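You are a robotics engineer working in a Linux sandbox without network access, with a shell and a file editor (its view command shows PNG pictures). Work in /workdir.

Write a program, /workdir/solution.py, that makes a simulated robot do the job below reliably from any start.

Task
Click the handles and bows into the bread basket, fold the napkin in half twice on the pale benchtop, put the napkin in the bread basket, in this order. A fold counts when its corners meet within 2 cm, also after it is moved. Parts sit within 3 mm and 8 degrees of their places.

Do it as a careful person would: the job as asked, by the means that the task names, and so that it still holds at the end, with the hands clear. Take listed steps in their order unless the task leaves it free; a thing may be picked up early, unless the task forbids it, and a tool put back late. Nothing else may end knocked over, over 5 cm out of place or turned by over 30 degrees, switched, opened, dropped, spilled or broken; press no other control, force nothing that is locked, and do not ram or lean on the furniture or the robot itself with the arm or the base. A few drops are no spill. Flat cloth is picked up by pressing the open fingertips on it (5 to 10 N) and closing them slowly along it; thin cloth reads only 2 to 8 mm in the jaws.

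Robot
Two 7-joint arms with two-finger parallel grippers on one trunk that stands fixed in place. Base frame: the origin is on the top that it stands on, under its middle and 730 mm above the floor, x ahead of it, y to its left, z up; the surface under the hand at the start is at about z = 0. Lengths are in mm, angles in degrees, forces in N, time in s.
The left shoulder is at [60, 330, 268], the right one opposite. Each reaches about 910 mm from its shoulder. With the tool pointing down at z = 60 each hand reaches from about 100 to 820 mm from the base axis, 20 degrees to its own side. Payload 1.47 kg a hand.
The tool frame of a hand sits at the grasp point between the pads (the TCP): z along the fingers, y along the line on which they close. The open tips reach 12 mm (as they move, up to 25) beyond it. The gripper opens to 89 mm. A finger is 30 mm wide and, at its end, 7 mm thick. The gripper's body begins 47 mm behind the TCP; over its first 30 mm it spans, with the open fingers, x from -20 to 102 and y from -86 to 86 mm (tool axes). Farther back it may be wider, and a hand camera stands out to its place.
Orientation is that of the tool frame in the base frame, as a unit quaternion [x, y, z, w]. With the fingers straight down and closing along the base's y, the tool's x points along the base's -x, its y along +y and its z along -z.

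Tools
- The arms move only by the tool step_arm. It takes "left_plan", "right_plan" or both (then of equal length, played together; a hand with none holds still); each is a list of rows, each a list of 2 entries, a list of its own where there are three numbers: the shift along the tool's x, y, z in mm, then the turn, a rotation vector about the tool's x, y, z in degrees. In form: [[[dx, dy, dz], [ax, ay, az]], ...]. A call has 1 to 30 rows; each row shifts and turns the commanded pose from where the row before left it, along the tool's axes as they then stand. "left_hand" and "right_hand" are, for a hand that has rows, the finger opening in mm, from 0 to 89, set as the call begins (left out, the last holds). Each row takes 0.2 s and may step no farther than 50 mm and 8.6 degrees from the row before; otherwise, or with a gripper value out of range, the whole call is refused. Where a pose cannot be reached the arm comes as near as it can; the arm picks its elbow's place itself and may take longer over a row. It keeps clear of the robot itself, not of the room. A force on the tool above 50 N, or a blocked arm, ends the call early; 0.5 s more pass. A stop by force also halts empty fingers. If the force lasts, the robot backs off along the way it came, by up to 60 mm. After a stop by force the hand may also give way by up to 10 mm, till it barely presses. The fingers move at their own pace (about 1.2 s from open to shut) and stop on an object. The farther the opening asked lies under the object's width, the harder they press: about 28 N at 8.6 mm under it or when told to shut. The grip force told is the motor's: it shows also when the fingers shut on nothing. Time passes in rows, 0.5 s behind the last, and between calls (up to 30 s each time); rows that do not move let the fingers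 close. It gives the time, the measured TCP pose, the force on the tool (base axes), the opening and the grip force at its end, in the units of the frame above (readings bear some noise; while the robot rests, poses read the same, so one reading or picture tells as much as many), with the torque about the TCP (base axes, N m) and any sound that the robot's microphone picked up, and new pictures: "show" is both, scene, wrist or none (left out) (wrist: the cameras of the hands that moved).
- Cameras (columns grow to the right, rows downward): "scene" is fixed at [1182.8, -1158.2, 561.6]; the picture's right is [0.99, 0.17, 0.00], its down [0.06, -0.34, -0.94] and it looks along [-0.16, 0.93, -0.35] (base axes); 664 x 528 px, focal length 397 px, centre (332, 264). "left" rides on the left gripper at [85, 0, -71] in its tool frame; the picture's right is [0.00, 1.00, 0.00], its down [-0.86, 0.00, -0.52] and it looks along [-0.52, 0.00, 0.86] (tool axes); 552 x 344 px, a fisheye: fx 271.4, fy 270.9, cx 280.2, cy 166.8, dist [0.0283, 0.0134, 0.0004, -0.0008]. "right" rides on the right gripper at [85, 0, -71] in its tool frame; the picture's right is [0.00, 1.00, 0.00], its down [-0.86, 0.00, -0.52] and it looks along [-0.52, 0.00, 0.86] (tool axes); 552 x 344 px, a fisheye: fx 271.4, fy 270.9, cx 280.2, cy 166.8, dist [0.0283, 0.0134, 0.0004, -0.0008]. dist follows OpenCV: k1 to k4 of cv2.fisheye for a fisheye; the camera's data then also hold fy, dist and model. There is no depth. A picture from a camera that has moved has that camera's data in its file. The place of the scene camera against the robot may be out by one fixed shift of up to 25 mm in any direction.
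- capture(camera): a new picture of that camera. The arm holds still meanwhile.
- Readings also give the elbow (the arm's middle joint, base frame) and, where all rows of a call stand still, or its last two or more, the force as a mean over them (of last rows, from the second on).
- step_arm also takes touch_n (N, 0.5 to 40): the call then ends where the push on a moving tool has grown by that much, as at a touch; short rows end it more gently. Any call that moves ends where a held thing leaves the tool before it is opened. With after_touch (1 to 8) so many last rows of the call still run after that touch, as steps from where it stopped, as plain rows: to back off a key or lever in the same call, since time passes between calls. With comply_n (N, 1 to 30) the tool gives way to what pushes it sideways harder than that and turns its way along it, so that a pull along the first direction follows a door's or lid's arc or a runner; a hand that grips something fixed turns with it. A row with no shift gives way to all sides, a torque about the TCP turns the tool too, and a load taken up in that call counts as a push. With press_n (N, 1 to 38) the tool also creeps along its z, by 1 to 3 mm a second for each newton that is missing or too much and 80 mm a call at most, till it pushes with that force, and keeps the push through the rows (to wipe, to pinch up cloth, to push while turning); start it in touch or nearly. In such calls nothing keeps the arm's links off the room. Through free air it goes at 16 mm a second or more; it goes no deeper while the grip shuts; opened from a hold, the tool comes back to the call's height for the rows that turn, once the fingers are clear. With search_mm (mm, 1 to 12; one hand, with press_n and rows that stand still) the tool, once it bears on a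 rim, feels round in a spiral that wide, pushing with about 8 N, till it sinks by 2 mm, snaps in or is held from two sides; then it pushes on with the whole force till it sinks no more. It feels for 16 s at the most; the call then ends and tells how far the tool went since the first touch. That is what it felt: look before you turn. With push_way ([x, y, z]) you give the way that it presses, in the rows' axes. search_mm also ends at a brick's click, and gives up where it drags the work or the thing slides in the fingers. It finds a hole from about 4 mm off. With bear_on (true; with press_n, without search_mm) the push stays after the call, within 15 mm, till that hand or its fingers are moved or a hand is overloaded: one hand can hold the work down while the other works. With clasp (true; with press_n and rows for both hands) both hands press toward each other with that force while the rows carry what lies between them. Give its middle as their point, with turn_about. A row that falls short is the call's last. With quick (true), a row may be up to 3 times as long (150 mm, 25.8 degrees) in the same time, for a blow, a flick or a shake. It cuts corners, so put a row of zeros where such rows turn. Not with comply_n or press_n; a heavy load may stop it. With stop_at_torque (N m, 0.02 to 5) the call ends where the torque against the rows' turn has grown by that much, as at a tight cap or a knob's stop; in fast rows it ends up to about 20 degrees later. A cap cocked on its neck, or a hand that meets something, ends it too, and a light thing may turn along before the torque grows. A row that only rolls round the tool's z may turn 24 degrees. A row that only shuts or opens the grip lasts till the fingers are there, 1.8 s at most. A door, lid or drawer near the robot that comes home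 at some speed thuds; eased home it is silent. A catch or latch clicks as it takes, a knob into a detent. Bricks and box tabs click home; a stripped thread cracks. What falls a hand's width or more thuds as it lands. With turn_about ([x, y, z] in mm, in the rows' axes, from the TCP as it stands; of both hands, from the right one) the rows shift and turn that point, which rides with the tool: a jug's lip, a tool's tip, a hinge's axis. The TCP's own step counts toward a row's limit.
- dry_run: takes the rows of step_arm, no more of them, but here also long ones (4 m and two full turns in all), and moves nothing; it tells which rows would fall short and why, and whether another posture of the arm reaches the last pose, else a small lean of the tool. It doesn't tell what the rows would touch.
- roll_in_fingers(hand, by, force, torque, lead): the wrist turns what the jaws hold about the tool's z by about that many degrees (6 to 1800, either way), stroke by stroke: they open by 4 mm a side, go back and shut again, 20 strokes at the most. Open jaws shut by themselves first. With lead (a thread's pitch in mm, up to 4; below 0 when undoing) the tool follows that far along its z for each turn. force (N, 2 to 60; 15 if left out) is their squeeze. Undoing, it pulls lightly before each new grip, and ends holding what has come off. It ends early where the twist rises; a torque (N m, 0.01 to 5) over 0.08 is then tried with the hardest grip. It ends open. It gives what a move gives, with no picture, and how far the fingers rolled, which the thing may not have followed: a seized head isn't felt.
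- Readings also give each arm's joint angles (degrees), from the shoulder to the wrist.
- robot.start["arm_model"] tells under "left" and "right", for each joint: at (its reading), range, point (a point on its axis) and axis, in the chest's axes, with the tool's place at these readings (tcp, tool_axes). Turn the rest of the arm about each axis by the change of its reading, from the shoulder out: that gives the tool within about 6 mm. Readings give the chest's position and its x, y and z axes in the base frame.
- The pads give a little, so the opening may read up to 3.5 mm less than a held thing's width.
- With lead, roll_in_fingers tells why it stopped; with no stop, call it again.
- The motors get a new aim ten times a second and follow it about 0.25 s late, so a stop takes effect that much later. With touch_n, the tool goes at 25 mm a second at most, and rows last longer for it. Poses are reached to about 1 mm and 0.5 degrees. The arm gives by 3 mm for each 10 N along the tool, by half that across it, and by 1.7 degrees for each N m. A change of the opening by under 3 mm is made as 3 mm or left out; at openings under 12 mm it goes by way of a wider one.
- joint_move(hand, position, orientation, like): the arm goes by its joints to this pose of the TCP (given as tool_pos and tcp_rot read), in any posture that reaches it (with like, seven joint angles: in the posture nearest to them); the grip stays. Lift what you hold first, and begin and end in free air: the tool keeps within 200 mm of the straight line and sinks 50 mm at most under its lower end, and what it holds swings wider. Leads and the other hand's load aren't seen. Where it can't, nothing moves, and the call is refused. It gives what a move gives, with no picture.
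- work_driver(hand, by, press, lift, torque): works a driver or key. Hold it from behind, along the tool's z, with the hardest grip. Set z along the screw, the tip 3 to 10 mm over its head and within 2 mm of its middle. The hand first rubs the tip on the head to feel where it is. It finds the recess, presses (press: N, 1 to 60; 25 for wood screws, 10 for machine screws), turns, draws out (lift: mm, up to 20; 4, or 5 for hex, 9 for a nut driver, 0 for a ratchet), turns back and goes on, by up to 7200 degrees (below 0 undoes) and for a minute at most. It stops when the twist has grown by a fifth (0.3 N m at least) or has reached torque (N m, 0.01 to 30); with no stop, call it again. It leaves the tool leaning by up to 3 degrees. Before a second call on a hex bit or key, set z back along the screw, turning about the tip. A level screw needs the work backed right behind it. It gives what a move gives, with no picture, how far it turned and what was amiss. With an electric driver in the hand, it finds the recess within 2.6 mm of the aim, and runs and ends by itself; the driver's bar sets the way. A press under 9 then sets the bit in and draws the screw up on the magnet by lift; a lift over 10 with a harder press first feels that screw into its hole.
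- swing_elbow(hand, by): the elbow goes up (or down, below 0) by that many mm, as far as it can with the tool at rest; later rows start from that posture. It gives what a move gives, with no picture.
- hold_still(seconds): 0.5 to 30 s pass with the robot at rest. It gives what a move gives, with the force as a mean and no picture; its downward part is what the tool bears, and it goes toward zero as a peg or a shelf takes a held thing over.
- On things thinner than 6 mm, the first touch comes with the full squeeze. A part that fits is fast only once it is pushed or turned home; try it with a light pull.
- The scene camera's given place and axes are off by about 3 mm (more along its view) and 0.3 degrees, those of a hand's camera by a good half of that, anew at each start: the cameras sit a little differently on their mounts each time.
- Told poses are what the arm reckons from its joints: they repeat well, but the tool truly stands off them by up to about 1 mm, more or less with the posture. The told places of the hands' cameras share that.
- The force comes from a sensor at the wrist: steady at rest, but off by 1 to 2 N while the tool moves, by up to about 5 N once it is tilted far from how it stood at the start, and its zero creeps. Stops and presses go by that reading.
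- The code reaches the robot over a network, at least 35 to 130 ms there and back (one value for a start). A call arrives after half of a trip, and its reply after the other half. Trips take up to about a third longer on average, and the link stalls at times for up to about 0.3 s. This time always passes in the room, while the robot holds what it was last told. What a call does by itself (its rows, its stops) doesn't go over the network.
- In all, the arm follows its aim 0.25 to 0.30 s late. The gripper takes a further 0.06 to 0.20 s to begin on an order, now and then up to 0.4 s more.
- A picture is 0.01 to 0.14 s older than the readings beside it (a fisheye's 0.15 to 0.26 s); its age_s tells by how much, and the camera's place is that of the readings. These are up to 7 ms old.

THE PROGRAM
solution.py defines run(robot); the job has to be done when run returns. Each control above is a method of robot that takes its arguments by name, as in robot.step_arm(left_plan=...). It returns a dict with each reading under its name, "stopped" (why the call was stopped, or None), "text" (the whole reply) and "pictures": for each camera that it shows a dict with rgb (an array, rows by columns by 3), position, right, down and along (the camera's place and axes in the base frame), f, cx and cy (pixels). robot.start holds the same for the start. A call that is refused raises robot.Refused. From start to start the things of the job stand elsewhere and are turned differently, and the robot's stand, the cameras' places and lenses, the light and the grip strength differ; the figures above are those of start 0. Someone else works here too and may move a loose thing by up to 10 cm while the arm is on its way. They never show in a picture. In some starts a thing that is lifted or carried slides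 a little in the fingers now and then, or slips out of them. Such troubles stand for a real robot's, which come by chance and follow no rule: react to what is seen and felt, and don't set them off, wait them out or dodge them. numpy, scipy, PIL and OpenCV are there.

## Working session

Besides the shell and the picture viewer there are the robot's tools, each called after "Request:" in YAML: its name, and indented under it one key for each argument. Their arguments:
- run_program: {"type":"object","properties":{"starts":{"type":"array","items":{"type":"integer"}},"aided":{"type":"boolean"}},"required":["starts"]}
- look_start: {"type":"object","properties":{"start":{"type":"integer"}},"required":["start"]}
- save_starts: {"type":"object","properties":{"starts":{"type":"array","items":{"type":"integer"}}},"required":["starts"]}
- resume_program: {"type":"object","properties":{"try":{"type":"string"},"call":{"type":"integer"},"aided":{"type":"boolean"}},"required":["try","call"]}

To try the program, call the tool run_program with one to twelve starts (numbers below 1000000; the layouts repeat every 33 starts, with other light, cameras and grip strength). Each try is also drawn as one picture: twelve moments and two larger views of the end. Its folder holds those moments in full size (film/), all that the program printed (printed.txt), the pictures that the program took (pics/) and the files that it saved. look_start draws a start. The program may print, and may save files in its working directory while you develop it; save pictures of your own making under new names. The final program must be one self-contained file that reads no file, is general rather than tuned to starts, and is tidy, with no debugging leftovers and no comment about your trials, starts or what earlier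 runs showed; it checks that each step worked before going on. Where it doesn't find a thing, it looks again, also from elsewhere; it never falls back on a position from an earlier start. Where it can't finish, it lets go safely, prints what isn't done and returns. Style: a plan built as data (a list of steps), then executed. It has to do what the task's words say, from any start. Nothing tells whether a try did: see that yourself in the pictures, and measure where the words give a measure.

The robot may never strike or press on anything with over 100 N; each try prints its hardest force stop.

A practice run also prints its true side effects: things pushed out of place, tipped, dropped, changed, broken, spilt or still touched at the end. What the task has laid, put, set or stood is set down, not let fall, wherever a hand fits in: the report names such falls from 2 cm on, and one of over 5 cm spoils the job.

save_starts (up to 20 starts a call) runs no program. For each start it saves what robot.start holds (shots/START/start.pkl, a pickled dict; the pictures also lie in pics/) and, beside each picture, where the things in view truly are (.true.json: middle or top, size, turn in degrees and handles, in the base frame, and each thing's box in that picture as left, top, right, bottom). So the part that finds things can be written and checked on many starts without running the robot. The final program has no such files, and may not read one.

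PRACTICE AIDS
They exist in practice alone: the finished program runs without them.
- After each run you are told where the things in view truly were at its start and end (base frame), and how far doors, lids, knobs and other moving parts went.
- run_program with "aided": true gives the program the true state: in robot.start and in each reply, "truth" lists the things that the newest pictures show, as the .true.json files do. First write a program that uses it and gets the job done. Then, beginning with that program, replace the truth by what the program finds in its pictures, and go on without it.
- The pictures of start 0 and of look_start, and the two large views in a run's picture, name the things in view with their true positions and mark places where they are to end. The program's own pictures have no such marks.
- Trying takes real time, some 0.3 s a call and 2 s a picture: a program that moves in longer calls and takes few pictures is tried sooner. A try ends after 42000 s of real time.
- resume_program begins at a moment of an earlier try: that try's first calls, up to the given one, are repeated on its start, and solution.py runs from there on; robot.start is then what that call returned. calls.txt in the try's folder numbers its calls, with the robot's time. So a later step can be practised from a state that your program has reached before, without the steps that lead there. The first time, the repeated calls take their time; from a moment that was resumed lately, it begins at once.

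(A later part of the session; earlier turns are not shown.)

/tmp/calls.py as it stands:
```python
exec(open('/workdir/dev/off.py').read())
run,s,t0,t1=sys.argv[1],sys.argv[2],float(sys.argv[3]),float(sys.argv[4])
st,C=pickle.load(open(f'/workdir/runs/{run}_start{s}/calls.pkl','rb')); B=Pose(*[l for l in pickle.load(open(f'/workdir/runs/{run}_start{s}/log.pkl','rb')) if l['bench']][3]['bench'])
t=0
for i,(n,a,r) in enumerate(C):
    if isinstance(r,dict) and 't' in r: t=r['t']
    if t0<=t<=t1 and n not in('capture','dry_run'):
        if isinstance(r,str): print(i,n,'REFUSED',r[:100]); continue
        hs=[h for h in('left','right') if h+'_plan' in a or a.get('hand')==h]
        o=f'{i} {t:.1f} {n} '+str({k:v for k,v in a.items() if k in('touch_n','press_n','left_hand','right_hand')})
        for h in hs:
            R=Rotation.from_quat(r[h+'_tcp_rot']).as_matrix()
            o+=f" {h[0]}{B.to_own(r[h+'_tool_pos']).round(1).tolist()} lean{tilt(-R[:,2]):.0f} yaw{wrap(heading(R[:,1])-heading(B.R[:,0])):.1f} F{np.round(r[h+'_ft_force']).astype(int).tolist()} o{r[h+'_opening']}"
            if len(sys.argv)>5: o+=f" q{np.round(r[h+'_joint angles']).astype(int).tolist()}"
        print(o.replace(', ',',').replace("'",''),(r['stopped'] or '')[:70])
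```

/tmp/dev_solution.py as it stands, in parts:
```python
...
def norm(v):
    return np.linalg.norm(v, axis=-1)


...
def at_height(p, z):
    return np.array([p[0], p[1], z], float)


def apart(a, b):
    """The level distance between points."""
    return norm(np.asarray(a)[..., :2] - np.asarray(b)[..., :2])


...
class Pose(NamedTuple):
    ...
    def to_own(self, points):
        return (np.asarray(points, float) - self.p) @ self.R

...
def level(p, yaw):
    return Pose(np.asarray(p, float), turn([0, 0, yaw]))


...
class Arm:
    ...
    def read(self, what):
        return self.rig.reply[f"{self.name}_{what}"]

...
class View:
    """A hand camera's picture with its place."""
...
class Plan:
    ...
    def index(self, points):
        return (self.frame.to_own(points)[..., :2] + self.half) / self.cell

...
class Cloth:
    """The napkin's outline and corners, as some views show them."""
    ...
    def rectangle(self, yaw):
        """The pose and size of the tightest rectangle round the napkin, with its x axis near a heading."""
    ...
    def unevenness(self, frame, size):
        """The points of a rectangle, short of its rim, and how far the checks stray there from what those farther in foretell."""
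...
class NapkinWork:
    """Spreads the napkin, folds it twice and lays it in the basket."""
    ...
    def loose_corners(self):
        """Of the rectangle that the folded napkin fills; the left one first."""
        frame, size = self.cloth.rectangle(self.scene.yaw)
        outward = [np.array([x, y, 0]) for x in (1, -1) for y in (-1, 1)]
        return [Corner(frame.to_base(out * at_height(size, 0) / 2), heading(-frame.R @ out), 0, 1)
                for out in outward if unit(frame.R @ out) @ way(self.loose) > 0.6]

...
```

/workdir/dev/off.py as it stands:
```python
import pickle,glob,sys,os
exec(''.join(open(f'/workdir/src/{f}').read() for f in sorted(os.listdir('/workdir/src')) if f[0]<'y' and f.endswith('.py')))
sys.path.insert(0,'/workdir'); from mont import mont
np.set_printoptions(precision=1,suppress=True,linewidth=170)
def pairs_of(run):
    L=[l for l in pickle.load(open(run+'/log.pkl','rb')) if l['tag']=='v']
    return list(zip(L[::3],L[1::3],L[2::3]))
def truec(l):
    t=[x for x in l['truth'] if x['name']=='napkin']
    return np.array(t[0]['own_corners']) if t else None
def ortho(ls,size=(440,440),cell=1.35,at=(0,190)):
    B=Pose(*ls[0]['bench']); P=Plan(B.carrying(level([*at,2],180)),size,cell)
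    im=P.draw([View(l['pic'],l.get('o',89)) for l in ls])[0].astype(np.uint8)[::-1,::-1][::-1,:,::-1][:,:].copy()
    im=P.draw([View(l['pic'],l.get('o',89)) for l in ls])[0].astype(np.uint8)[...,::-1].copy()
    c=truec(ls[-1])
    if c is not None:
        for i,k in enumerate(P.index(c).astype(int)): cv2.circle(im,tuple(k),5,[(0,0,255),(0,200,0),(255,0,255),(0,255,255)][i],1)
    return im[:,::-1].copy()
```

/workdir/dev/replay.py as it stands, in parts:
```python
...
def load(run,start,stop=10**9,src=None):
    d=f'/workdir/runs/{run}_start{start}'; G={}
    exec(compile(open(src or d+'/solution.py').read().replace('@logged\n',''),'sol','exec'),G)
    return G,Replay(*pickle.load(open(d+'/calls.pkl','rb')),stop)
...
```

```bash
cd /workdir; cat > /tmp/f4.py <<'E'
import re,glob,sys,numpy as np
R=[]
for f in sorted(sum([glob.glob(f'/workdir/runs/{r}_start*/log.txt') for r in sys.argv[1:]],[])):
    L=open(f).read().split('\n'); naps=[]
    for i,l in enumerate(L):
        if 'NAP t' in l: naps.append(np.array(eval(re.search(r'\[\[.*\]\]',l)[0])))
        if l.startswith('done: spread'): before=naps[-1]
        if l.startswith('done: fold the napkin in half'):
            c=naps[-1]; o=np.argsort(before[:,1]); top,bot=o[:2],o[2:]
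            for m in L[i+1:i+4]:
                if 'pinch 44' in m:
                    p=eval(m[m.index('['):]); q=np.array(eval(p[0][2]))
                    v=lambda k:np.interp(q[0],np.sort(c[k,0]),c[k,1][np.argsort(c[k,0])])
                    R.append((round(v(top)-v(bot),1),f.split('/')[-2].replace('_start','/'),p[0][0],'in top %.0f bot %.0f'%(q[1]-v(top),q[1]-v(bot)),'du %.0f'%(c[top,0].mean()-c[bot,0].mean()),'len %d %d'%(np.ptp(c[top,0]),np.ptp(c[bot,0])),p[0][3],p[1][3],'OK'*(3<=p[0][3]<5))); break
for r in sorted(R): print(*r)
E
python3 /tmp/f4.py 127 129 136
```

```text
-13.2 129/116 l in top 9 bot -4 du 0 len 310 313 2.8 2.8 
-9.6 127/105 l in top 8 bot -2 du 4 len 310 315 2.4 3.2 
-7.4 129/151 l in top 9 bot 1 du 4 len 313 314 2.7 2.4 
-6.4 129/119 l in top 9 bot 3 du 11 len 310 300 3.3 2.4 OK
-5.6 136/175 l in top 7 bot 2 du 6 len 313 315 2.0 3.2 
-2.5 127/108 l in top 7 bot 5 du -2 len 311 308 3.5 3.2 OK
-2.5 136/177 l in top 12 bot 9 du 2 len 310 312 3.2 2.3 OK
-2.1 129/151 l in top 10 bot 8 du 4 len 312 313 9.7 2.7 
-1.6 127/108 l in top 8 bot 6 du 8 len 310 310 4.0 2.5 OK
-1.6 136/173 l in top 7 bot 5 du 5 len 309 299 2.1 2.4 
-1.5 127/169 l in top 11 bot 10 du 8 len 310 311 6.5 2.5 
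-1.5 136/170 l in top 8 bot 6 du 2 len 311 312 3.2 4.0 OK
-1.5 136/175 l in top 10 bot 9 du 5 len 312 312 2.0 2.9 
-1.5 136/179 l in top 9 bot 8 du 6 len 315 312 3.6 4.0 OK
-1.5 136/191 l in top 10 bot 9 du -4 len 311 313 3.2 2.9 OK
-1.5 136/191 l in top 9 bot 7 du 5 len 310 312 2.3 3.2 
-1.0 127/109 l in top 8 bot 7 du 1 len 314 316 4.1 3.6 OK
-1.0 136/179 l in top 10 bot 9 du -3 len 310 314 3.1 3.1 OK
-1.0 136/183 l in top 10 bot 9 du -4 len 306 312 3.2 1.6 OK
-1.0 136/197 l in top 8 bot 7 du 6 len 305 312 1.9 2.8 
-0.5 127/109 l in top 9 bot 9 du -4 len 310 316 3.1 3.6 OK
-0.5 127/113 l in top 9 bot 9 du 4 len 315 311 3.5 3.5 OK
-0.5 127/116 l in top 7 bot 7 du -7 len 307 309 3.6 3.6 OK
-0.5 136/170 l in top 4 bot 4 du 4 len 313 312 2.3 3.6 
-0.5 136/188 l in top 10 bot 10 du 4 len 308 312 2.3 3.2 
-0.5 136/188 l in top 9 bot 9 du -2 len 312 313 2.0 2.9 
-0.4 129/121 l in top 10 bot 9 du 10 len 309 313 3.6 2.4 OK
-0.3 127/116 l in top 6 bot 6 du -8 len 311 312 6.4 3.6 
0.0 127/119 l in top 10 bot 10 du -7 len 312 314 2.0 3.3 
-0.0 136/173 l in top 8 bot 7 du 6 len 309 314 2.7 3.9 
0.0 136/173 l in top 8 bot 8 du 0 len 310 310 3.3 4.8 OK
0.0 136/181 l in top 6 bot 6 du 1 len 308 312 3.3 4.3 OK
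-0.0 136/197 l in top 8 bot 8 du 5 len 307 313 1.9 2.8 
0.1 136/170 l in top 8 bot 8 du 4 len 310 309 3.2 2.3 OK
0.4 127/108 l in top 8 bot 8 du -4 len 310 311 3.2 3.2 OK
0.5 127/101 l in top 6 bot 6 du -0 len 309 310 4.4 3.7 OK
0.5 136/197 l in top 8 bot 8 du 2 len 310 314 1.9 2.5 
0.6 136/188 l in top 9 bot 10 du 6 len 310 315 2.3 2.3 
1.0 127/113 l in top 8 bot 9 du -2 len 309 314 1.2 2.3 
1.0 129/113 l in top 9 bot 10 du 6 len 315 312 2.7 3.1 
1.0 136/173 l in top 7 bot 8 du 3 len 310 310 3.3 2.7 OK
1.0 136/175 l in top 10 bot 12 du 4 len 310 311 2.0 2.3 
1.0 136/183 l in top 5 bot 6 du 8 len 312 311 7.6 3.7 
1.0 136/197 l in top 7 bot 7 du 2 len 306 311 3.1 1.9 OK
1.6 136/177 l in top 9 bot 11 du 4 len 306 314 2.3 2.9 
2.0 127/169 l in top 9 bot 11 du -6 len 310 313 3.6 2.5 OK
2.0 136/177 l in top 8 bot 10 du 6 len 307 313 2.0 3.2 
2.1 127/119 l in top 8 bot 10 du 4 len 311 314 3.3 4.0 OK
```

```bash
cd /workdir; for s in 173 175 183 188 197; do awk '/^setback \(fold/{p=1;n=0;b=""} p{b=b"\n"$0; n++} p&&/== /{h=$0; getline; if(h~/hang_by_hem/)print b"\n"$0; p=0}' runs/136_start$s/log.txt | grep -E "NAP|pinch|taut|hung" | sed -E 's/ d\[[0-9,]*\]//' | cut -c1-140; echo; done
```

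```text
(no output)
```

```bash
cd /workdir; cat sq.sh | cut -c1-300; cat /tmp/sv.py | cut -c1-300; grep -E "NAPKIN|area 0\.[789]" -A1 runs/136_start193/log.txt | grep -v "^--" | sed -E 's/ d\[[0-9,]*\]//' | cut -c1-150
```

```text
#!/bin/bash
# compact napkin log: sq.sh RUN START [from t] [to t]
sed -n '/^NAPKIN/,$p' runs/$1_start$2/log.txt | grep -E "NAP|==|seen|setback|done|taut|FOLD|BASKET|VAR|!!" | sed 's/ n[0-9]* / /; s/ d\[[^]]*\]//; s/rect.*//; s/np.float64//g; s/area //; s/seen //; s/None//; s/setback ([^)]*)/ SB/; s/the napkin//g; s/hang_//; s/== //; s/0\.\([0-9]\)/.\1/g; s/True/T/
exec(open('/workdir/dev/off.py').read())
import re
tiles=[]; run=sys.argv[1]
for spec in sys.argv[2:]:
    s,ts=spec.split(':'); L=pickle.load(open(f'/workdir/runs/{run}_start{s}/log.pkl','rb')); txt=open(f'/workdir/runs/{run}_start{s}/log.txt').read()
    for t in ts.split(','):
        n=int(re.search(rf'NAP t{t} n(\d+)',txt)[1]); ls=[l for l in L[n-3:n] if L[n-1]['t']-l['t']<8]
        im=ortho(ls,(420,380),1.1,(10,165)).astype(float); im=(im*210/np.percentile(im,95)).clip(0,255).astype(np.uint8); cv2.putText(im,f'{s} t{t}',(4,14),0,.5,(0,0,255),1); tiles.append(im)
while len(tiles)%4: tiles.append(0*tiles[0])
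cv2.imwrite('/tmp/sv.png',np.vstack([np.hstack(tiles[i:i+4]) for i in range(0,len(tiles),4)]))
NAPKIN 696.3 [[562,146,0],[96,613,0],[15,0,0],[310,224,0]] wall857
  NAP t705 n84 [[-78,157,1],[-54,222,1],[56,430,1],[-99,292,1]] area 0.18 rect [122,153]
  NAP t1094 n113 [[152,279,16],[-100,245,6],[-95,158,1],[125,26,1]] area 0.79 rect [304,278]
   let go [('l', 2.0, 1)]
  NAP t1120 n119 [[155,289,1],[-100,245,6],[-95,158,1],[125,26,1]] area 0.79 rect [304,285]
   seen [('c3:1', 0.96), ('c0:24', 0.96)] None
  NAP t1171 n125 [[174,278,1],[-80,219,7],[-85,140,1],[161,43,1]] area 0.78 rect [310,273]
   seen [('c0:26', 0.97)] None
  NAP t1448 n143 [[-88,27,1],[-87,316,19],[143,289,7],[172,44,9]] area 0.78 rect [283,282]
   let go [('l', 2.0, 0)]
  NAP t1473 n149 [[-88,27,1],[-87,317,19],[161,277,1],[172,44,9]] area 0.80 rect [283,284]
   seen [('c0:26', 0.96), ('c3:1', 0.95), ('c1:20', 0.92), ('c2:39', 0.91)] (286, False, False)
  NAP t1555 n152 [[-124,225,5],[-138,50,19],[151,32,1],[154,239,11]] area 0.79 rect [297,259]
   seen [('c2:2', 0.96), ('c3:51', 0.96), ('c1:4', 0.9)] None
  NAP t2054 n182 [[129,37,1],[108,333,18],[-136,287,29],[-95,29,8]] area 0.80 rect [257,308]
   let go [('r', 2.0, 0)]
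  NAP t2080 n188 [[129,37,1],[108,333,18],[-136,313,1],[-95,29,8]] area 0.83 rect [260,309]
   seen [('c0:19', 0.95), ('c2:10', 0.95), ('c3:7', 0.93)] None
  NAP t2152 n191 [[124,294,21],[136,34,6],[-115,23,5],[-111,276,21]] area 0.81 rect [280,285]
   let go [('r', 2.0, 0)]
  NAP t2178 n197 [[125,294,21],[136,34,6],[-115,23,5],[-112,287,14]] area 0.83 rect [279,287]
   seen [('c2:3', 0.97), ('c1:29', 0.96), ('c3:24', 0.96), ('c0:28', 0.94)] None
  NAP t2226 n203 [[115,280,21],[112,22,4],[-140,28,7],[-119,274,14]] area 0.78 rect [274,281]
   seen [('c1:28', 0.97), ('c2:3', 0.94), ('c0:27', 0.94), ('c3:16', 0.92)] None
  NAP t2304 n206 [[96,89,1],[104,270,17],[-146,280,17],[-98,39,8]] area 0.71 rect [265,263]
   let go [('r', 2.0, 0)]
  NAP t2321 n209 [[96,89,1],[102,273,17],[-150,282,20],[-98,39,8]] area 0.73 rect [267,272]
   seen [('c3:5', 0.96), ('c2:33', 0.89), ('c0:49', 0.89)] None
  NAP t2369 n217 [[82,66,1],[87,253,17],[-167,267,21],[-125,23,7]] area 0.74 rect [273,268]
   seen [('c3:4', 0.98), ('c2:32', 0.94), ('c0:46', 0.92)] None
  NAP t2442 n220 [[149,30,4],[-93,92,1],[-99,275,23],[151,292,8]] area 0.79 rect [280,283]
   let go [('r', 2.0, 0)]
  NAP t2469 n226 [[149,30,4],[-93,92,1],[-98,319,20],[150,294,10]] area 0.82 rect [284,288]
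   seen [('c0:3', 0.97), ('c3:25', 0.96), ('c2:30', 0.93), ('c1:34', 0.91)] None
  NAP t2539 n229 [[144,292,3],[-127,277,7],[-156,60,4],[95,32,7]] area 0.81 rect [285,293]
   let go [('r', 2.0, 0)]
  NAP t2562 n232 [[143,292,3],[-120,275,3],[-156,60,4],[95,32,7]] area 0.80 rect [285,289]
   seen [('c3:2', 0.96), ('c2:25', 0.95), ('c0:24', 0.94)] None
  NAP t2604 n235 [[173,279,3],[-83,227,3],[-90,8,6],[163,19,7]] area 0.79 rect [287,288]
   seen [('c3:3', 0.97), ('c2:27', 0.95), ('c0:29', 0.94)] (283, False, False)
  NAP t2694 n243 [[160,29,1],[-132,71,13],[-112,227,10],[136,215,8]] area 0.74 rect [300,256]
   seen [('c0:1', 0.97), ('c3:63', 0.95), ('c1:2', 0.9)] None
```

```bash
cd /workdir; python3 /tmp/sv.py 136 193:1120,1473,2178,2226,2321,2469,2562,2604; python3 - <<'P'
import re
for s in (173,175,183,188,197):
    L=open(f'/workdir/runs/136_start{s}/log.txt').read().split('\n')
    for i,l in enumerate(L):
        if l.startswith('setback (fold'):
            j=next((k for k in range(i+1,len(L)) if '==' in L[k] and 'put_down' not in L[k]),None)
            if j and 'by_hem' in L[j]:
                print(s,' '.join(re.sub(r' d\[.*?\]|NAP t\d+ n\d+|rect.*|\'','',x).strip().replace(', ',',') for x in L[i:j+2] if re.search('NAP|pinch|taut',x)))
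P
```

```text
173 [[153,1,4],[-151,28,6],[-164,28,1],[146,-2,1]] area 0.57 pinch 32 [(r,c1:30,[-145,57],2.4)] pinch 32 [(l,c0:30,[142,29],2.7)] taut 288>308 [2.7,2.4] [[161,250,25],[-138,252,11],[-21,24,1],[180,257,1]] area 0.61
175 [[160,17,1],[-145,22,2],[-147,21,2],[160,16,1]] area 0.51 pinch 32 [(r,c1:51,[-131,71],4.0)] pinch 32 [(l,c0:49,[155,66],2.9)] taut 286>301 [2.3,4.0] [[160,233,7],[-149,234,4],[-151,235,3],[154,237,3]] area 0.31
183 [[157,29,1],[-156,27,2],[-169,33,1],[142,28,3]] area 0.54 pinch 32 [(r,c2:46,[-151,76],2.3)] pinch 32 [(l,c3:50,[142,78],2.1)] taut 293>311 [2.1,2.3] [[191,227,1],[-69,52,1],[-177,238,5],[126,229,18]] area 0.63
188 [[-158,26,1],[149,32,1],[149,34,2],[-154,26,2]] area 0.52 pinch 32 [(r,c3:51,[-150,77],3.6)] pinch 32 [(l,c2:51,[134,82],2.9)] taut 284>294 [2.9,3.2] [[-147,244,3],[157,231,4],[162,229,4],[-144,236,4]] area 0.31
188 [[116,14,6],[-190,22,5],[-193,22,4],[116,13,5]] area 0.50 pinch 32 [(r,c1:53,[-177,73],2.0)] pinch 32 [(l,c0:50,[104,63],2.3)] taut 281>293 [2.3,2.0] [[157,221,4],[-147,229,4],[-40,47,4],[163,237,10]] area 0.53
188 [[139,26,1],[137,23,1],[-171,7,1],[-165,12,5]] area 0.52 pinch 32 [(r,c3:48,[-160,60],2.3)] pinch 32 [(l,c0:49,[123,73],3.2)] taut 283>294 [3.2,2.3] [[162,238,3],[158,239,3],[-151,254,3],[-147,245,5]] area 0.32
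197 [[-157,18,1],[-149,18,2],[158,23,2],[158,23,1]] area 0.54 pinch 32 [(l,c2:47,[145,69],1.6)] pinch 40 [(l,c2:47,[145,69],2.8)] pinch 32 [(r,c1:51,[-140,69],1.9)] taut 285>301 [2.8,1.9] [[-145,232,6],[-134,225,8],[175,245,5],[167,232,4]] area 0.33
```

View /tmp/sv.png

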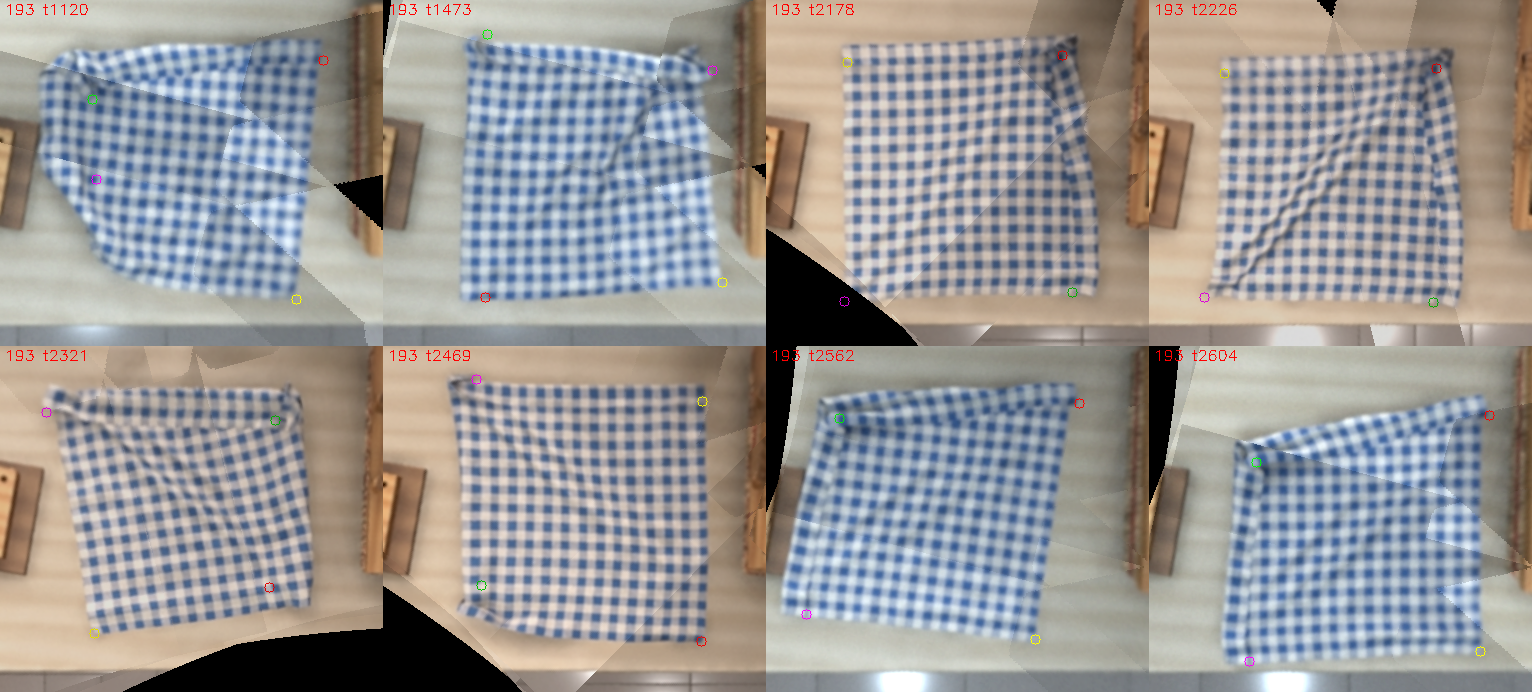

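```bash
cd /workdir; cat > /tmp/f5.py <<'E'
import re,glob,sys,numpy as np
for f in sorted(sum([glob.glob(f'/workdir/runs/{r}_start*/log.txt')+glob.glob(f'/workdir/runs/{r}_start*/printed.txt') for r in sys.argv[1:]],[])):
    L=open(f).read().split('\n'); P=[]
    for i,l in enumerate(L):
        if m:=re.search(r"pinch (\d+) (\[.*\])",l):
            p=eval(m[2])
            if len(p)==2: P.append(f"{m[1]}({p[0][3]},{p[1][3]})")
            else: P=[]
        if (m:=re.search(r'taut (1\d\d)>(\d+) (.*)',l)) and P:
            o=f.split('/')[-2].replace('_start','/')+' '+' '.join(P[-4:])+f' {m[1]}>{m[2]}{m[3].replace(" ","")}'; P=[]
            for k in L[i+1:i+9]:
                if 'hanging' in k and '[[' in k: o+=' hz'+str([c[2] for c in eval(re.search(r'\[\[.*\]\]',k)[0])]).replace(' ','')
                if 'NAP' in k and '[[' in k: c=np.array(eval(re.search(r'\[\[.*\]\]',k)[0])); o+=' => %d '%np.linalg.norm(c[:,None]-c,axis=-1).max()+str(c[:,:2].tolist()).replace(' ',''); break
            print(o)
E
python3 /tmp/f5.py 12[0-9] | cut -c1-190; python3 - <<'P'
import re,glob,collections
C=collections.Counter()
for f in glob.glob('/workdir/runs/136_start*/log.txt'):
    L=open(f).read().split('\n')
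    for i,l in enumerate(L):
        if l.startswith('done: spread'):
            for k in L[i+1:i+4]:
                if 'pinch 32' in k: C[eval(k[k.index('['):])[0][3]]+=1
print(sorted(C.items()))
P
```

```text
121/125 44(3.1,3.1) 133>137[3.1,3.1] hz[-36,-39,-39,-38] => 5 [[82,22],[82,21],[82,24],[82,26]]
121/136 64(28.8,29.2) 44(3.2,6.0) 40(12.9,13.1) 44(3.9,2.8) 121>127[3.9,2.8] hz[-35,-42,-39,-32] => 10 [[69,16],[66,14],[62,19],[65,24]]
121/146 44(3.6,3.6) 125>136[2.7,4.4] hz[-38,-37,-41,-37] => 7 [[94,28],[91,27],[92,21],[91,23]]
121/149 64(28.4,27.7) 44(3.6,3.6) 125>130[3.6,3.6] hz[-28,-10,-10,-12] => 22 [[84,34],[90,46],[92,55],[92,54]]
121/163 64(28.8,30.0) 44(3.1,5.3) 136>141[3.1,2.9] hz[-10,-11,-25,-5] => 23 [[86,55],[81,52],[98,36],[103,52]]
121/163 40(12.5,12.5) 44(3.1,2.4) 134>145[3.1,2.4] hz[-26,-22,-37,-39] => 24 [[95,43],[89,49],[79,31],[77,28]]
121/163 40(12.5,13.2) 44(3.6,3.6) 132>140[3.6,3.1] hz[-21,-25,-20,-20]
127/101 44(4.4,3.7) 137>136[4.4,3.7] hz[-41,-33,-36,-42] => 10 [[88,27],[90,31],[84,28],[82,25]]
127/105 44(2.4,3.2) 44(2.0,3.2) 44(2.4,2.4) 44(3.2,2.8) 134>136[3.2,2.8] hz[-37,-20,-24,-51] => 36 [[101,21],[98,37],[91,38],[79,6]]
127/108 44(4.0,2.5) 136>144[2.0,2.5] hz[-33,3,1,-36] => 116 [[78,28],[7,43],[-38,13],[78,24]]
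127/108 44(3.2,3.2) 137>143[3.2,3.2] hz[-33,-23,-39,-33] => 21 [[79,21],[87,36],[78,17],[75,22]]
127/108 44(3.5,3.2) 136>145[3.2,3.2] hz[-36,-32,-16,-33] => 23 [[83,21],[84,21],[64,34],[73,20]]
127/109 44(3.1,3.6) 134>139[3.1,3.6] hz[-41,-41,-38,-31] => 15 [[110,32],[108,29],[109,31],[112,44]]
127/109 44(4.1,3.6) 133>143[4.1,3.6] hz[-34,-37,-42,-42] => 10 [[94,36],[95,29],[93,26],[90,27]]
127/113 44(3.5,3.5) 125>121[3.5,2.7] hz[-25,-40,-42,-38] => 25 [[52,39],[51,18],[60,15],[58,18]]
127/113 44(1.2,2.3) 44(3.1,3.1) 125>122[3.1,2.7] hz[-38,-35,-24,1] => 26 [[72,17],[66,20],[74,33],[62,42]]
127/116 44(6.4,3.6) 44(4.0,2.4) 130>139[3.2,2.4] hz[-39,-33,-38,-37] => 8 [[67,23],[68,30],[68,22],[67,23]]
127/116 44(3.6,3.6) 134>137[3.6,3.6] hz[-35,-39,-43,-35] => 9 [[75,23],[71,23],[73,20],[74,29]]
127/119 44(3.3,4.0) 124>132[2.9,4.0] hz[-35,-19,-39,-39] => 14 [[78,27],[78,31],[78,20],[76,22]]
127/119 44(2.0,3.3) 44(3.3,3.3) 122>135[3.3,3.5] hz[-39,-37,-38,-34] => 15 [[70,22],[60,22],[59,21],[73,28]]
127/169 44(6.5,2.5) 44(3.2,2.5) 123>137[2.9,2.5] hz[-38,-34,-37,-27] => 21 [[71,17],[50,22],[57,23],[69,23]]
127/169 44(3.6,2.5) 122>125[3.6,2.5] hz[-37,-34,-40,-38] => 7 [[51,16],[54,22],[54,16],[53,17]]
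129/113 44(2.7,3.1) 44(3.1,3.5) 125>135[3.1,3.9] hz[-38,-38,-41,-37] => 9 [[95,25],[90,24],[98,20],[93,21]]
129/116 44(2.8,2.8) 44(2.8,4.8) 44(2.4,4.4) 44(3.2,4.4) 134>137[2.8,2.8] hz[-25,-37,-40,-33] => 40 [[82,43],[45,26],[73,23],[75,26]]
129/119 44(3.3,2.4) 127>134[3.3,2.4] hz[-41,-36,-41,-31] => 15 [[75,24],[74,26],[81,27],[68,34]]
129/121 44(3.6,2.4) 126>139[3.6,2.4] hz[-27,-26,-54,-31] => 37 [[89,31],[85,32],[64,3],[72,22]]
[(1.9, 6), (2.0, 22), (2.1, 14), (2.3, 11), (2.4, 1), (2.5, 4)]
```

```bash
cd /workdir; python3 /tmp/calls.py 136 184 584 596 q | cut -c1-200; python3 - <<'P'
import re,glob
for f in sorted(glob.glob('/workdir/runs/136_start*/log.txt')+glob.glob('/workdir/runs/127_start*/log.txt')):
    L=open(f).read().split('\n')
    for j,l in enumerate(L):
        if '== peel' in l:
            i=max(k for k in range(j) if 'NAP t' in L[k]); e=next((k for k in range(j,len(L)) if 'NAP t' in L[k]),j)
            print(f[-11:-8],' '.join(re.sub(r' d\[.*?\]|NAP t\d+ n\d+|rect.*|\'|pinch |area ','',x).strip().replace(', ',',') for x in L[i:e+1] if re.search('NAP|pinch|taut',x)))
P
```

```text
367 586.2 joint_move {} l[326.7,230.6,236.3] lean18 yaw119.3 F[-1,0,0] o38.1 q[-53,-24,-2,139,16,74,-121] 
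368 587.3 step_arm {left_hand: 0.0} l[325.3,229.9,236.2] lean18 yaw119.9 F[-1,0,0] o38.1 q[-53,-25,-2,139,16,73,-120] 
369 588.4 step_arm {} l[327.2,230.6,236.2] lean18 yaw119.7 F[-1,0,0] o38.1 q[-53,-24,-2,139,16,74,-120] 
371 589.9 step_arm {left_hand: 0.0} l[413.3,280.3,235.2] lean18 yaw119.7 F[-1,0,0] o38.1 q[-56,-13,-12,129,12,76,-131] 
373 joint_move REFUSED it found no way there; nothing moved
374 593.0 joint_move {} l[608.3,334.8,641.2] lean74 yaw142.1 F[-1,0,1] o3.3 q[-63,-27,-11,115,4,17,-104] stopped (left hand): the held thing left the tool; the commanded pose 
105 [[101,21,2],[98,37,1],[91,38,2],[79,6,1]] 0.29 32 [(r,c2:21,[82,56],2.0)] 32 [(l,c2:21,[82,56],2.8)] taut 150>258 [3.2,2.0] [[-79,301,5],[-10,91,1],[150,302,4],[142,259,6]] 0.38
108 [[78,28,1],[7,43,1],[-38,13,3],[78,24,2]] 0.31 32 [(r,c0:21,[64,44],2.5)] 32 [(l,c0:21,[64,44],2.5)] taut 151>242 [2.5,2.5] [[154,308,1],[144,-1,9],[-168,7,6],[-123,308,24]] 1.09
108 [[79,21,14],[87,36,5],[78,17,1],[75,22,2]] 0.28 32 [(r,c1:37,[67,67],2.5)] 32 [(l,c1:37,[67,67],2.0)] taut 149>228 [2.0,2.5] [[-72,295,2],[-51,214,1],[131,296,3],[-83,260,18]] 0.40
108 [[83,21,1],[84,21,1],[64,34,1],[73,20,1]] 0.27 32 [(r,c2:32,[68,66],4.0)] 32 [(l,c2:32,[68,66],0.0)] 40 [(l,c2:32,[68,66],1.5)] taut 150>225 [1.5,4.0] [[-59,301,4],[-60,304,4],[127,268,1],[-62,284,4]] 0.29
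113 [[52,39,1],[51,18,1],[60,15,2],[58,18,3]] 0.25 32 [(r,c0:31,[45,69],2.3)] 32 [(l,c0:31,[45,69],2.0)] taut 150>265 [2.0,2.3] [[-185,76,2],[125,47,1],[146,249,1],[-97,332,1]] 0.84
113 [[72,17,4],[66,20,2],[74,33,1],[62,42,5]] 0.27 32 [(r,c3:28,[58,70],2.3)] 32 [(l,c3:28,[58,70],3.1)] taut 150>350 [2.0,2.3] [[60,147,5],[183,297,25],[6,108,1],[-142,317,1]] 0.51
173 [[71,36,1],[90,33,2],[90,30,1],[69,29,1]] 0.29 32 [(r,c0:34,[71,70],2.1)] 32 [(l,c0:34,[71,70],1.5)] 40 [(l,c0:34,[71,70],3.3)] taut 150>240 [3.3,2.1] [[51,253,1],[-98,324,1],[146,279,1],[137,277,7]] 0.33
177 [[98,35,1],[104,47,16],[101,30,5],[95,30,1]] 0.28 32 [(r,c1:36,[88,79],2.0)] 32 [(l,c1:36,[88,79],2.0)] taut 151>247 [2.0,2.0] [[-153,62,1],[-122,205,4],[163,271,7],[161,59,1]] 0.75
177 [[98,33,1],[100,44,1],[84,37,1],[90,34,1]] 0.28 32 [(r,c1:41,[79,80],2.0)] 32 [(l,c1:41,[79,80],2.0)] taut 150>242 [2.3,2.3] [[148,288,1],[-119,280,14],[-146,60,2],[163,61,1]] 0.72
183 [[77,15,5],[71,20,3],[79,22,1],[77,30,6]] 0.28 32 [(r,c3:38,[59,63],1.6)] 40 [(r,c3:38,[59,63],2.8)] 32 [(l,c3:38,[59,63],2.1)] taut 150>199 [2.1,2.8] [[-59,308,6],[116,291,15],[117,300,1],[-93,312,7]] 0.35
191 [[97,42,1],[90,40,1],[75,9,1],[85,26,1]] 0.29 32 [(r,c1:26,[75,62],2.3)] 32 [(l,c1:26,[75,62],0.8)] 40 [(l,c1:26,[75,62],2.0)] taut 150>271 [2.0,2.3] [[-39,67,1],[157,291,3],[156,255,24],[-101,326,1]] 0.43
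197 [[60,26,1],[84,27,3],[85,20,3],[59,22,1]] 0.27 32 [(r,c0:44,[67,69],2.5)] 32 [(l,c0:44,[67,69],2.8)] taut 150>272 [1.9,1.9] [[-172,70,1],[-116,309,1],[138,350,1],[133,55,1]] 0.89
197 [[68,3,1],[75,20,1],[76,36,1],[73,30,2]] 0.29 32 [(r,c2:23,[59,53],2.5)] 32 [(l,c2:23,[59,53],1.9)] taut 150>276 [1.9,1.9] [[157,260,2],[-145,299,1],[-153,48,1],[159,55,4]] 0.84
197 [[61,30,1],[92,22,5],[93,19,1],[65,19,1]] 0.29 32 [(r,c0:39,[72,68],2.8)] 32 [(l,c0:39,[72,68],1.6)] 40 [(l,c0:39,[72,68],3.7)] taut 150>231 [2.8,2.8] [[105,326,1],[-75,298,7],[-69,312,4],[109,312,1]] 0.40
197 [[83,35,1],[93,29,1],[85,4,1],[77,33,1]] 0.30 32 [(r,c3:22,[72,55],1.2)] 40 [(r,c3:22,[72,55],3.1)] 32 [(l,c3:22,[72,55],2.5)] taut 150>222 [1.9,3.1] [[31,320,1],[-89,305,13],[-61,300,9],[113,277,1]] 0.31
```

```bash
cd /workdir; cat > /tmp/ck.py <<'E'
exec(open('/workdir/dev/off.py').read())
import glob
tiles=[]
for d in sorted(glob.glob('/workdir/runs/136_start*')):
    for c in pickle.load(open(d+'/out.pkl','rb')).get('checks',[]):
        if c['name']=='FOLD1' and c['ok']: continue
        ls=c['wide'][-2:]; views=[View(l['pic'],l['o'],Pose(*l['mount'])) for l in ls]
        t=[t for t in ls[-1]['truth'] if t['name']=='napkin'][0]
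        class S: yaw=c['yaw']
        N=NapkinWork.__new__(NapkinWork); N.scene=S; N.loose=c['loose']; N.cloth=Cloth(views,level(at_height(t['centre'],0),c['yaw']))
        frame,size=N.cloth.rectangle(c['yaw']); cs=N.loose_corners(); notch=max(apart(k.p,N.cloth.outline).min() for k in cs)
        P,U=N.cloth.unevenness(frame,size); g=c['gap'] if c['name']!='FOLD1' else sorted(c['gaps'])[1]
        print(d[-3:],c['name'],g,'+' if c['ok'] else '-',size.round(),'n%.1f'%notch,'u',' '.join('%.2f'%max(U[apart(P,k.p)<r].max() for k in cs) for r in(60,80,110,400)))
        if c['name']!='FOLD1' and (c['name']=='BASKET' or (g<20)!=c['ok']):
            B=Pose(*ls[0]['bench']); im=ortho(ls,(220,220),0.9,tuple(B.to_own(frame.p)[:2])).astype(float); im=(im*210/np.percentile(im,95)).clip(0,255).astype(np.uint8); cv2.putText(im,f"{d[-3:]} {c['name']} {g} {c['ok']}",(4,14),0,.5,(0,0,255),1); tiles.append(im)
while len(tiles)%5: tiles.append(0*tiles[0])
cv2.imwrite('/tmp/ck.png',np.vstack([np.hstack(tiles[i:i+5]) for i in range(0,len(tiles),5)]))
E
python3 /tmp/ck.py | sort -k2,2 -k3,3n
```

```text
170 BASKET 4 + [164. 158.] n5.4 u 0.43 0.45 0.45 1.88
177 BASKET 6 + [162. 159.] n5.9 u 0.58 0.58 0.58 10.84
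179 BASKET 7 + [162. 161.] n5.4 u 0.41 0.46 0.54 2.27
181 BASKET 12 + [162. 155.] n4.2 u 0.86 0.86 0.86 2.39
179 BASKET 13 - [160. 163.] n2.5 u 2.78 2.79 2.79 4.09
175 BASKET 19 - [165. 159.] n2.1 u 3.67 3.67 5.38 5.38
170 BASKET 24 - [166. 160.] n5.2 u 3.21 4.07 5.02 5.02
191 BASKET 25 - [168. 158.] n13.4 u 6.14 6.14 6.14 6.14
170 BASKET 36 - [167. 164.] n7.6 u 3.68 3.68 3.68 4.81
173 BASKET 39 - [171. 159.] n10.9 u 3.59 3.69 3.69 7.48
175 BASKET 56 - [169. 165.] n11.7 u 1.66 1.66 2.01 3.85
197 FOLD1 8 - [318. 159.] n9.7 u 1.59 8.29 8.29 8.29
183 FOLD1 15 - [261. 159.] n79.9 u 6.53 6.62 6.62 6.62
170 FOLD2 5 + [161. 160.] n5.4 u 0.37 0.37 0.37 0.64
173 FOLD2 7 + [159. 162.] n5.4 u 0.28 0.28 0.28 0.61
177 FOLD2 7 + [160. 163.] n5.7 u 0.61 0.61 0.61 0.61
179 FOLD2 8 + [161. 163.] n5.3 u 0.25 0.26 0.32 0.76
175 FOLD2 10 + [163. 162.] n6.0 u 0.34 0.34 0.34 0.54
179 FOLD2 10 + [158. 160.] n3.4 u 0.35 0.41 0.55 0.55
191 FOLD2 10 + [162. 161.] n2.9 u 0.35 0.35 0.35 0.42
170 FOLD2 11 + [160. 160.] n5.6 u 0.30 0.30 0.30 0.54
181 FOLD2 13 + [161. 162.] n4.4 u 0.96 0.96 0.96 0.99
170 FOLD2 14 + [161. 161.] n7.0 u 0.45 0.45 0.45 0.70
183 FOLD2 15 - [160. 165.] n3.4 u 3.18 3.18 3.18 3.18
177 FOLD2 17 - [163. 164.] n4.4 u 1.47 1.47 1.47 1.47
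173 FOLD2 21 - [171. 168.] n9.0 u 0.61 0.61 0.61 5.70
183 FOLD2 21 - [165. 160.] n7.8 u 0.42 0.42 0.42 4.44
177 FOLD2 24 - [167. 164.] n10.1 u 1.88 1.88 1.88 1.88
197 FOLD2 26 - [158. 164.] n6.5 u 0.91 0.91 0.91 2.83
197 FOLD2 31 - [168. 176.] n9.6 u 1.18 1.18 1.18 6.64
197 FOLD2 34 - [160. 174.] n6.1 u 2.04 2.04 2.04 2.04
197 FOLD2 34 - [169. 167.] n3.0 u 0.36 0.36 0.36 3.88
191 FOLD2 40 - [168. 167.] n20.0 u 4.81 4.81 4.81 4.81
175 FOLD2 61 + [158. 162.] n4.4 u 0.63 0.63 0.63 0.66
```

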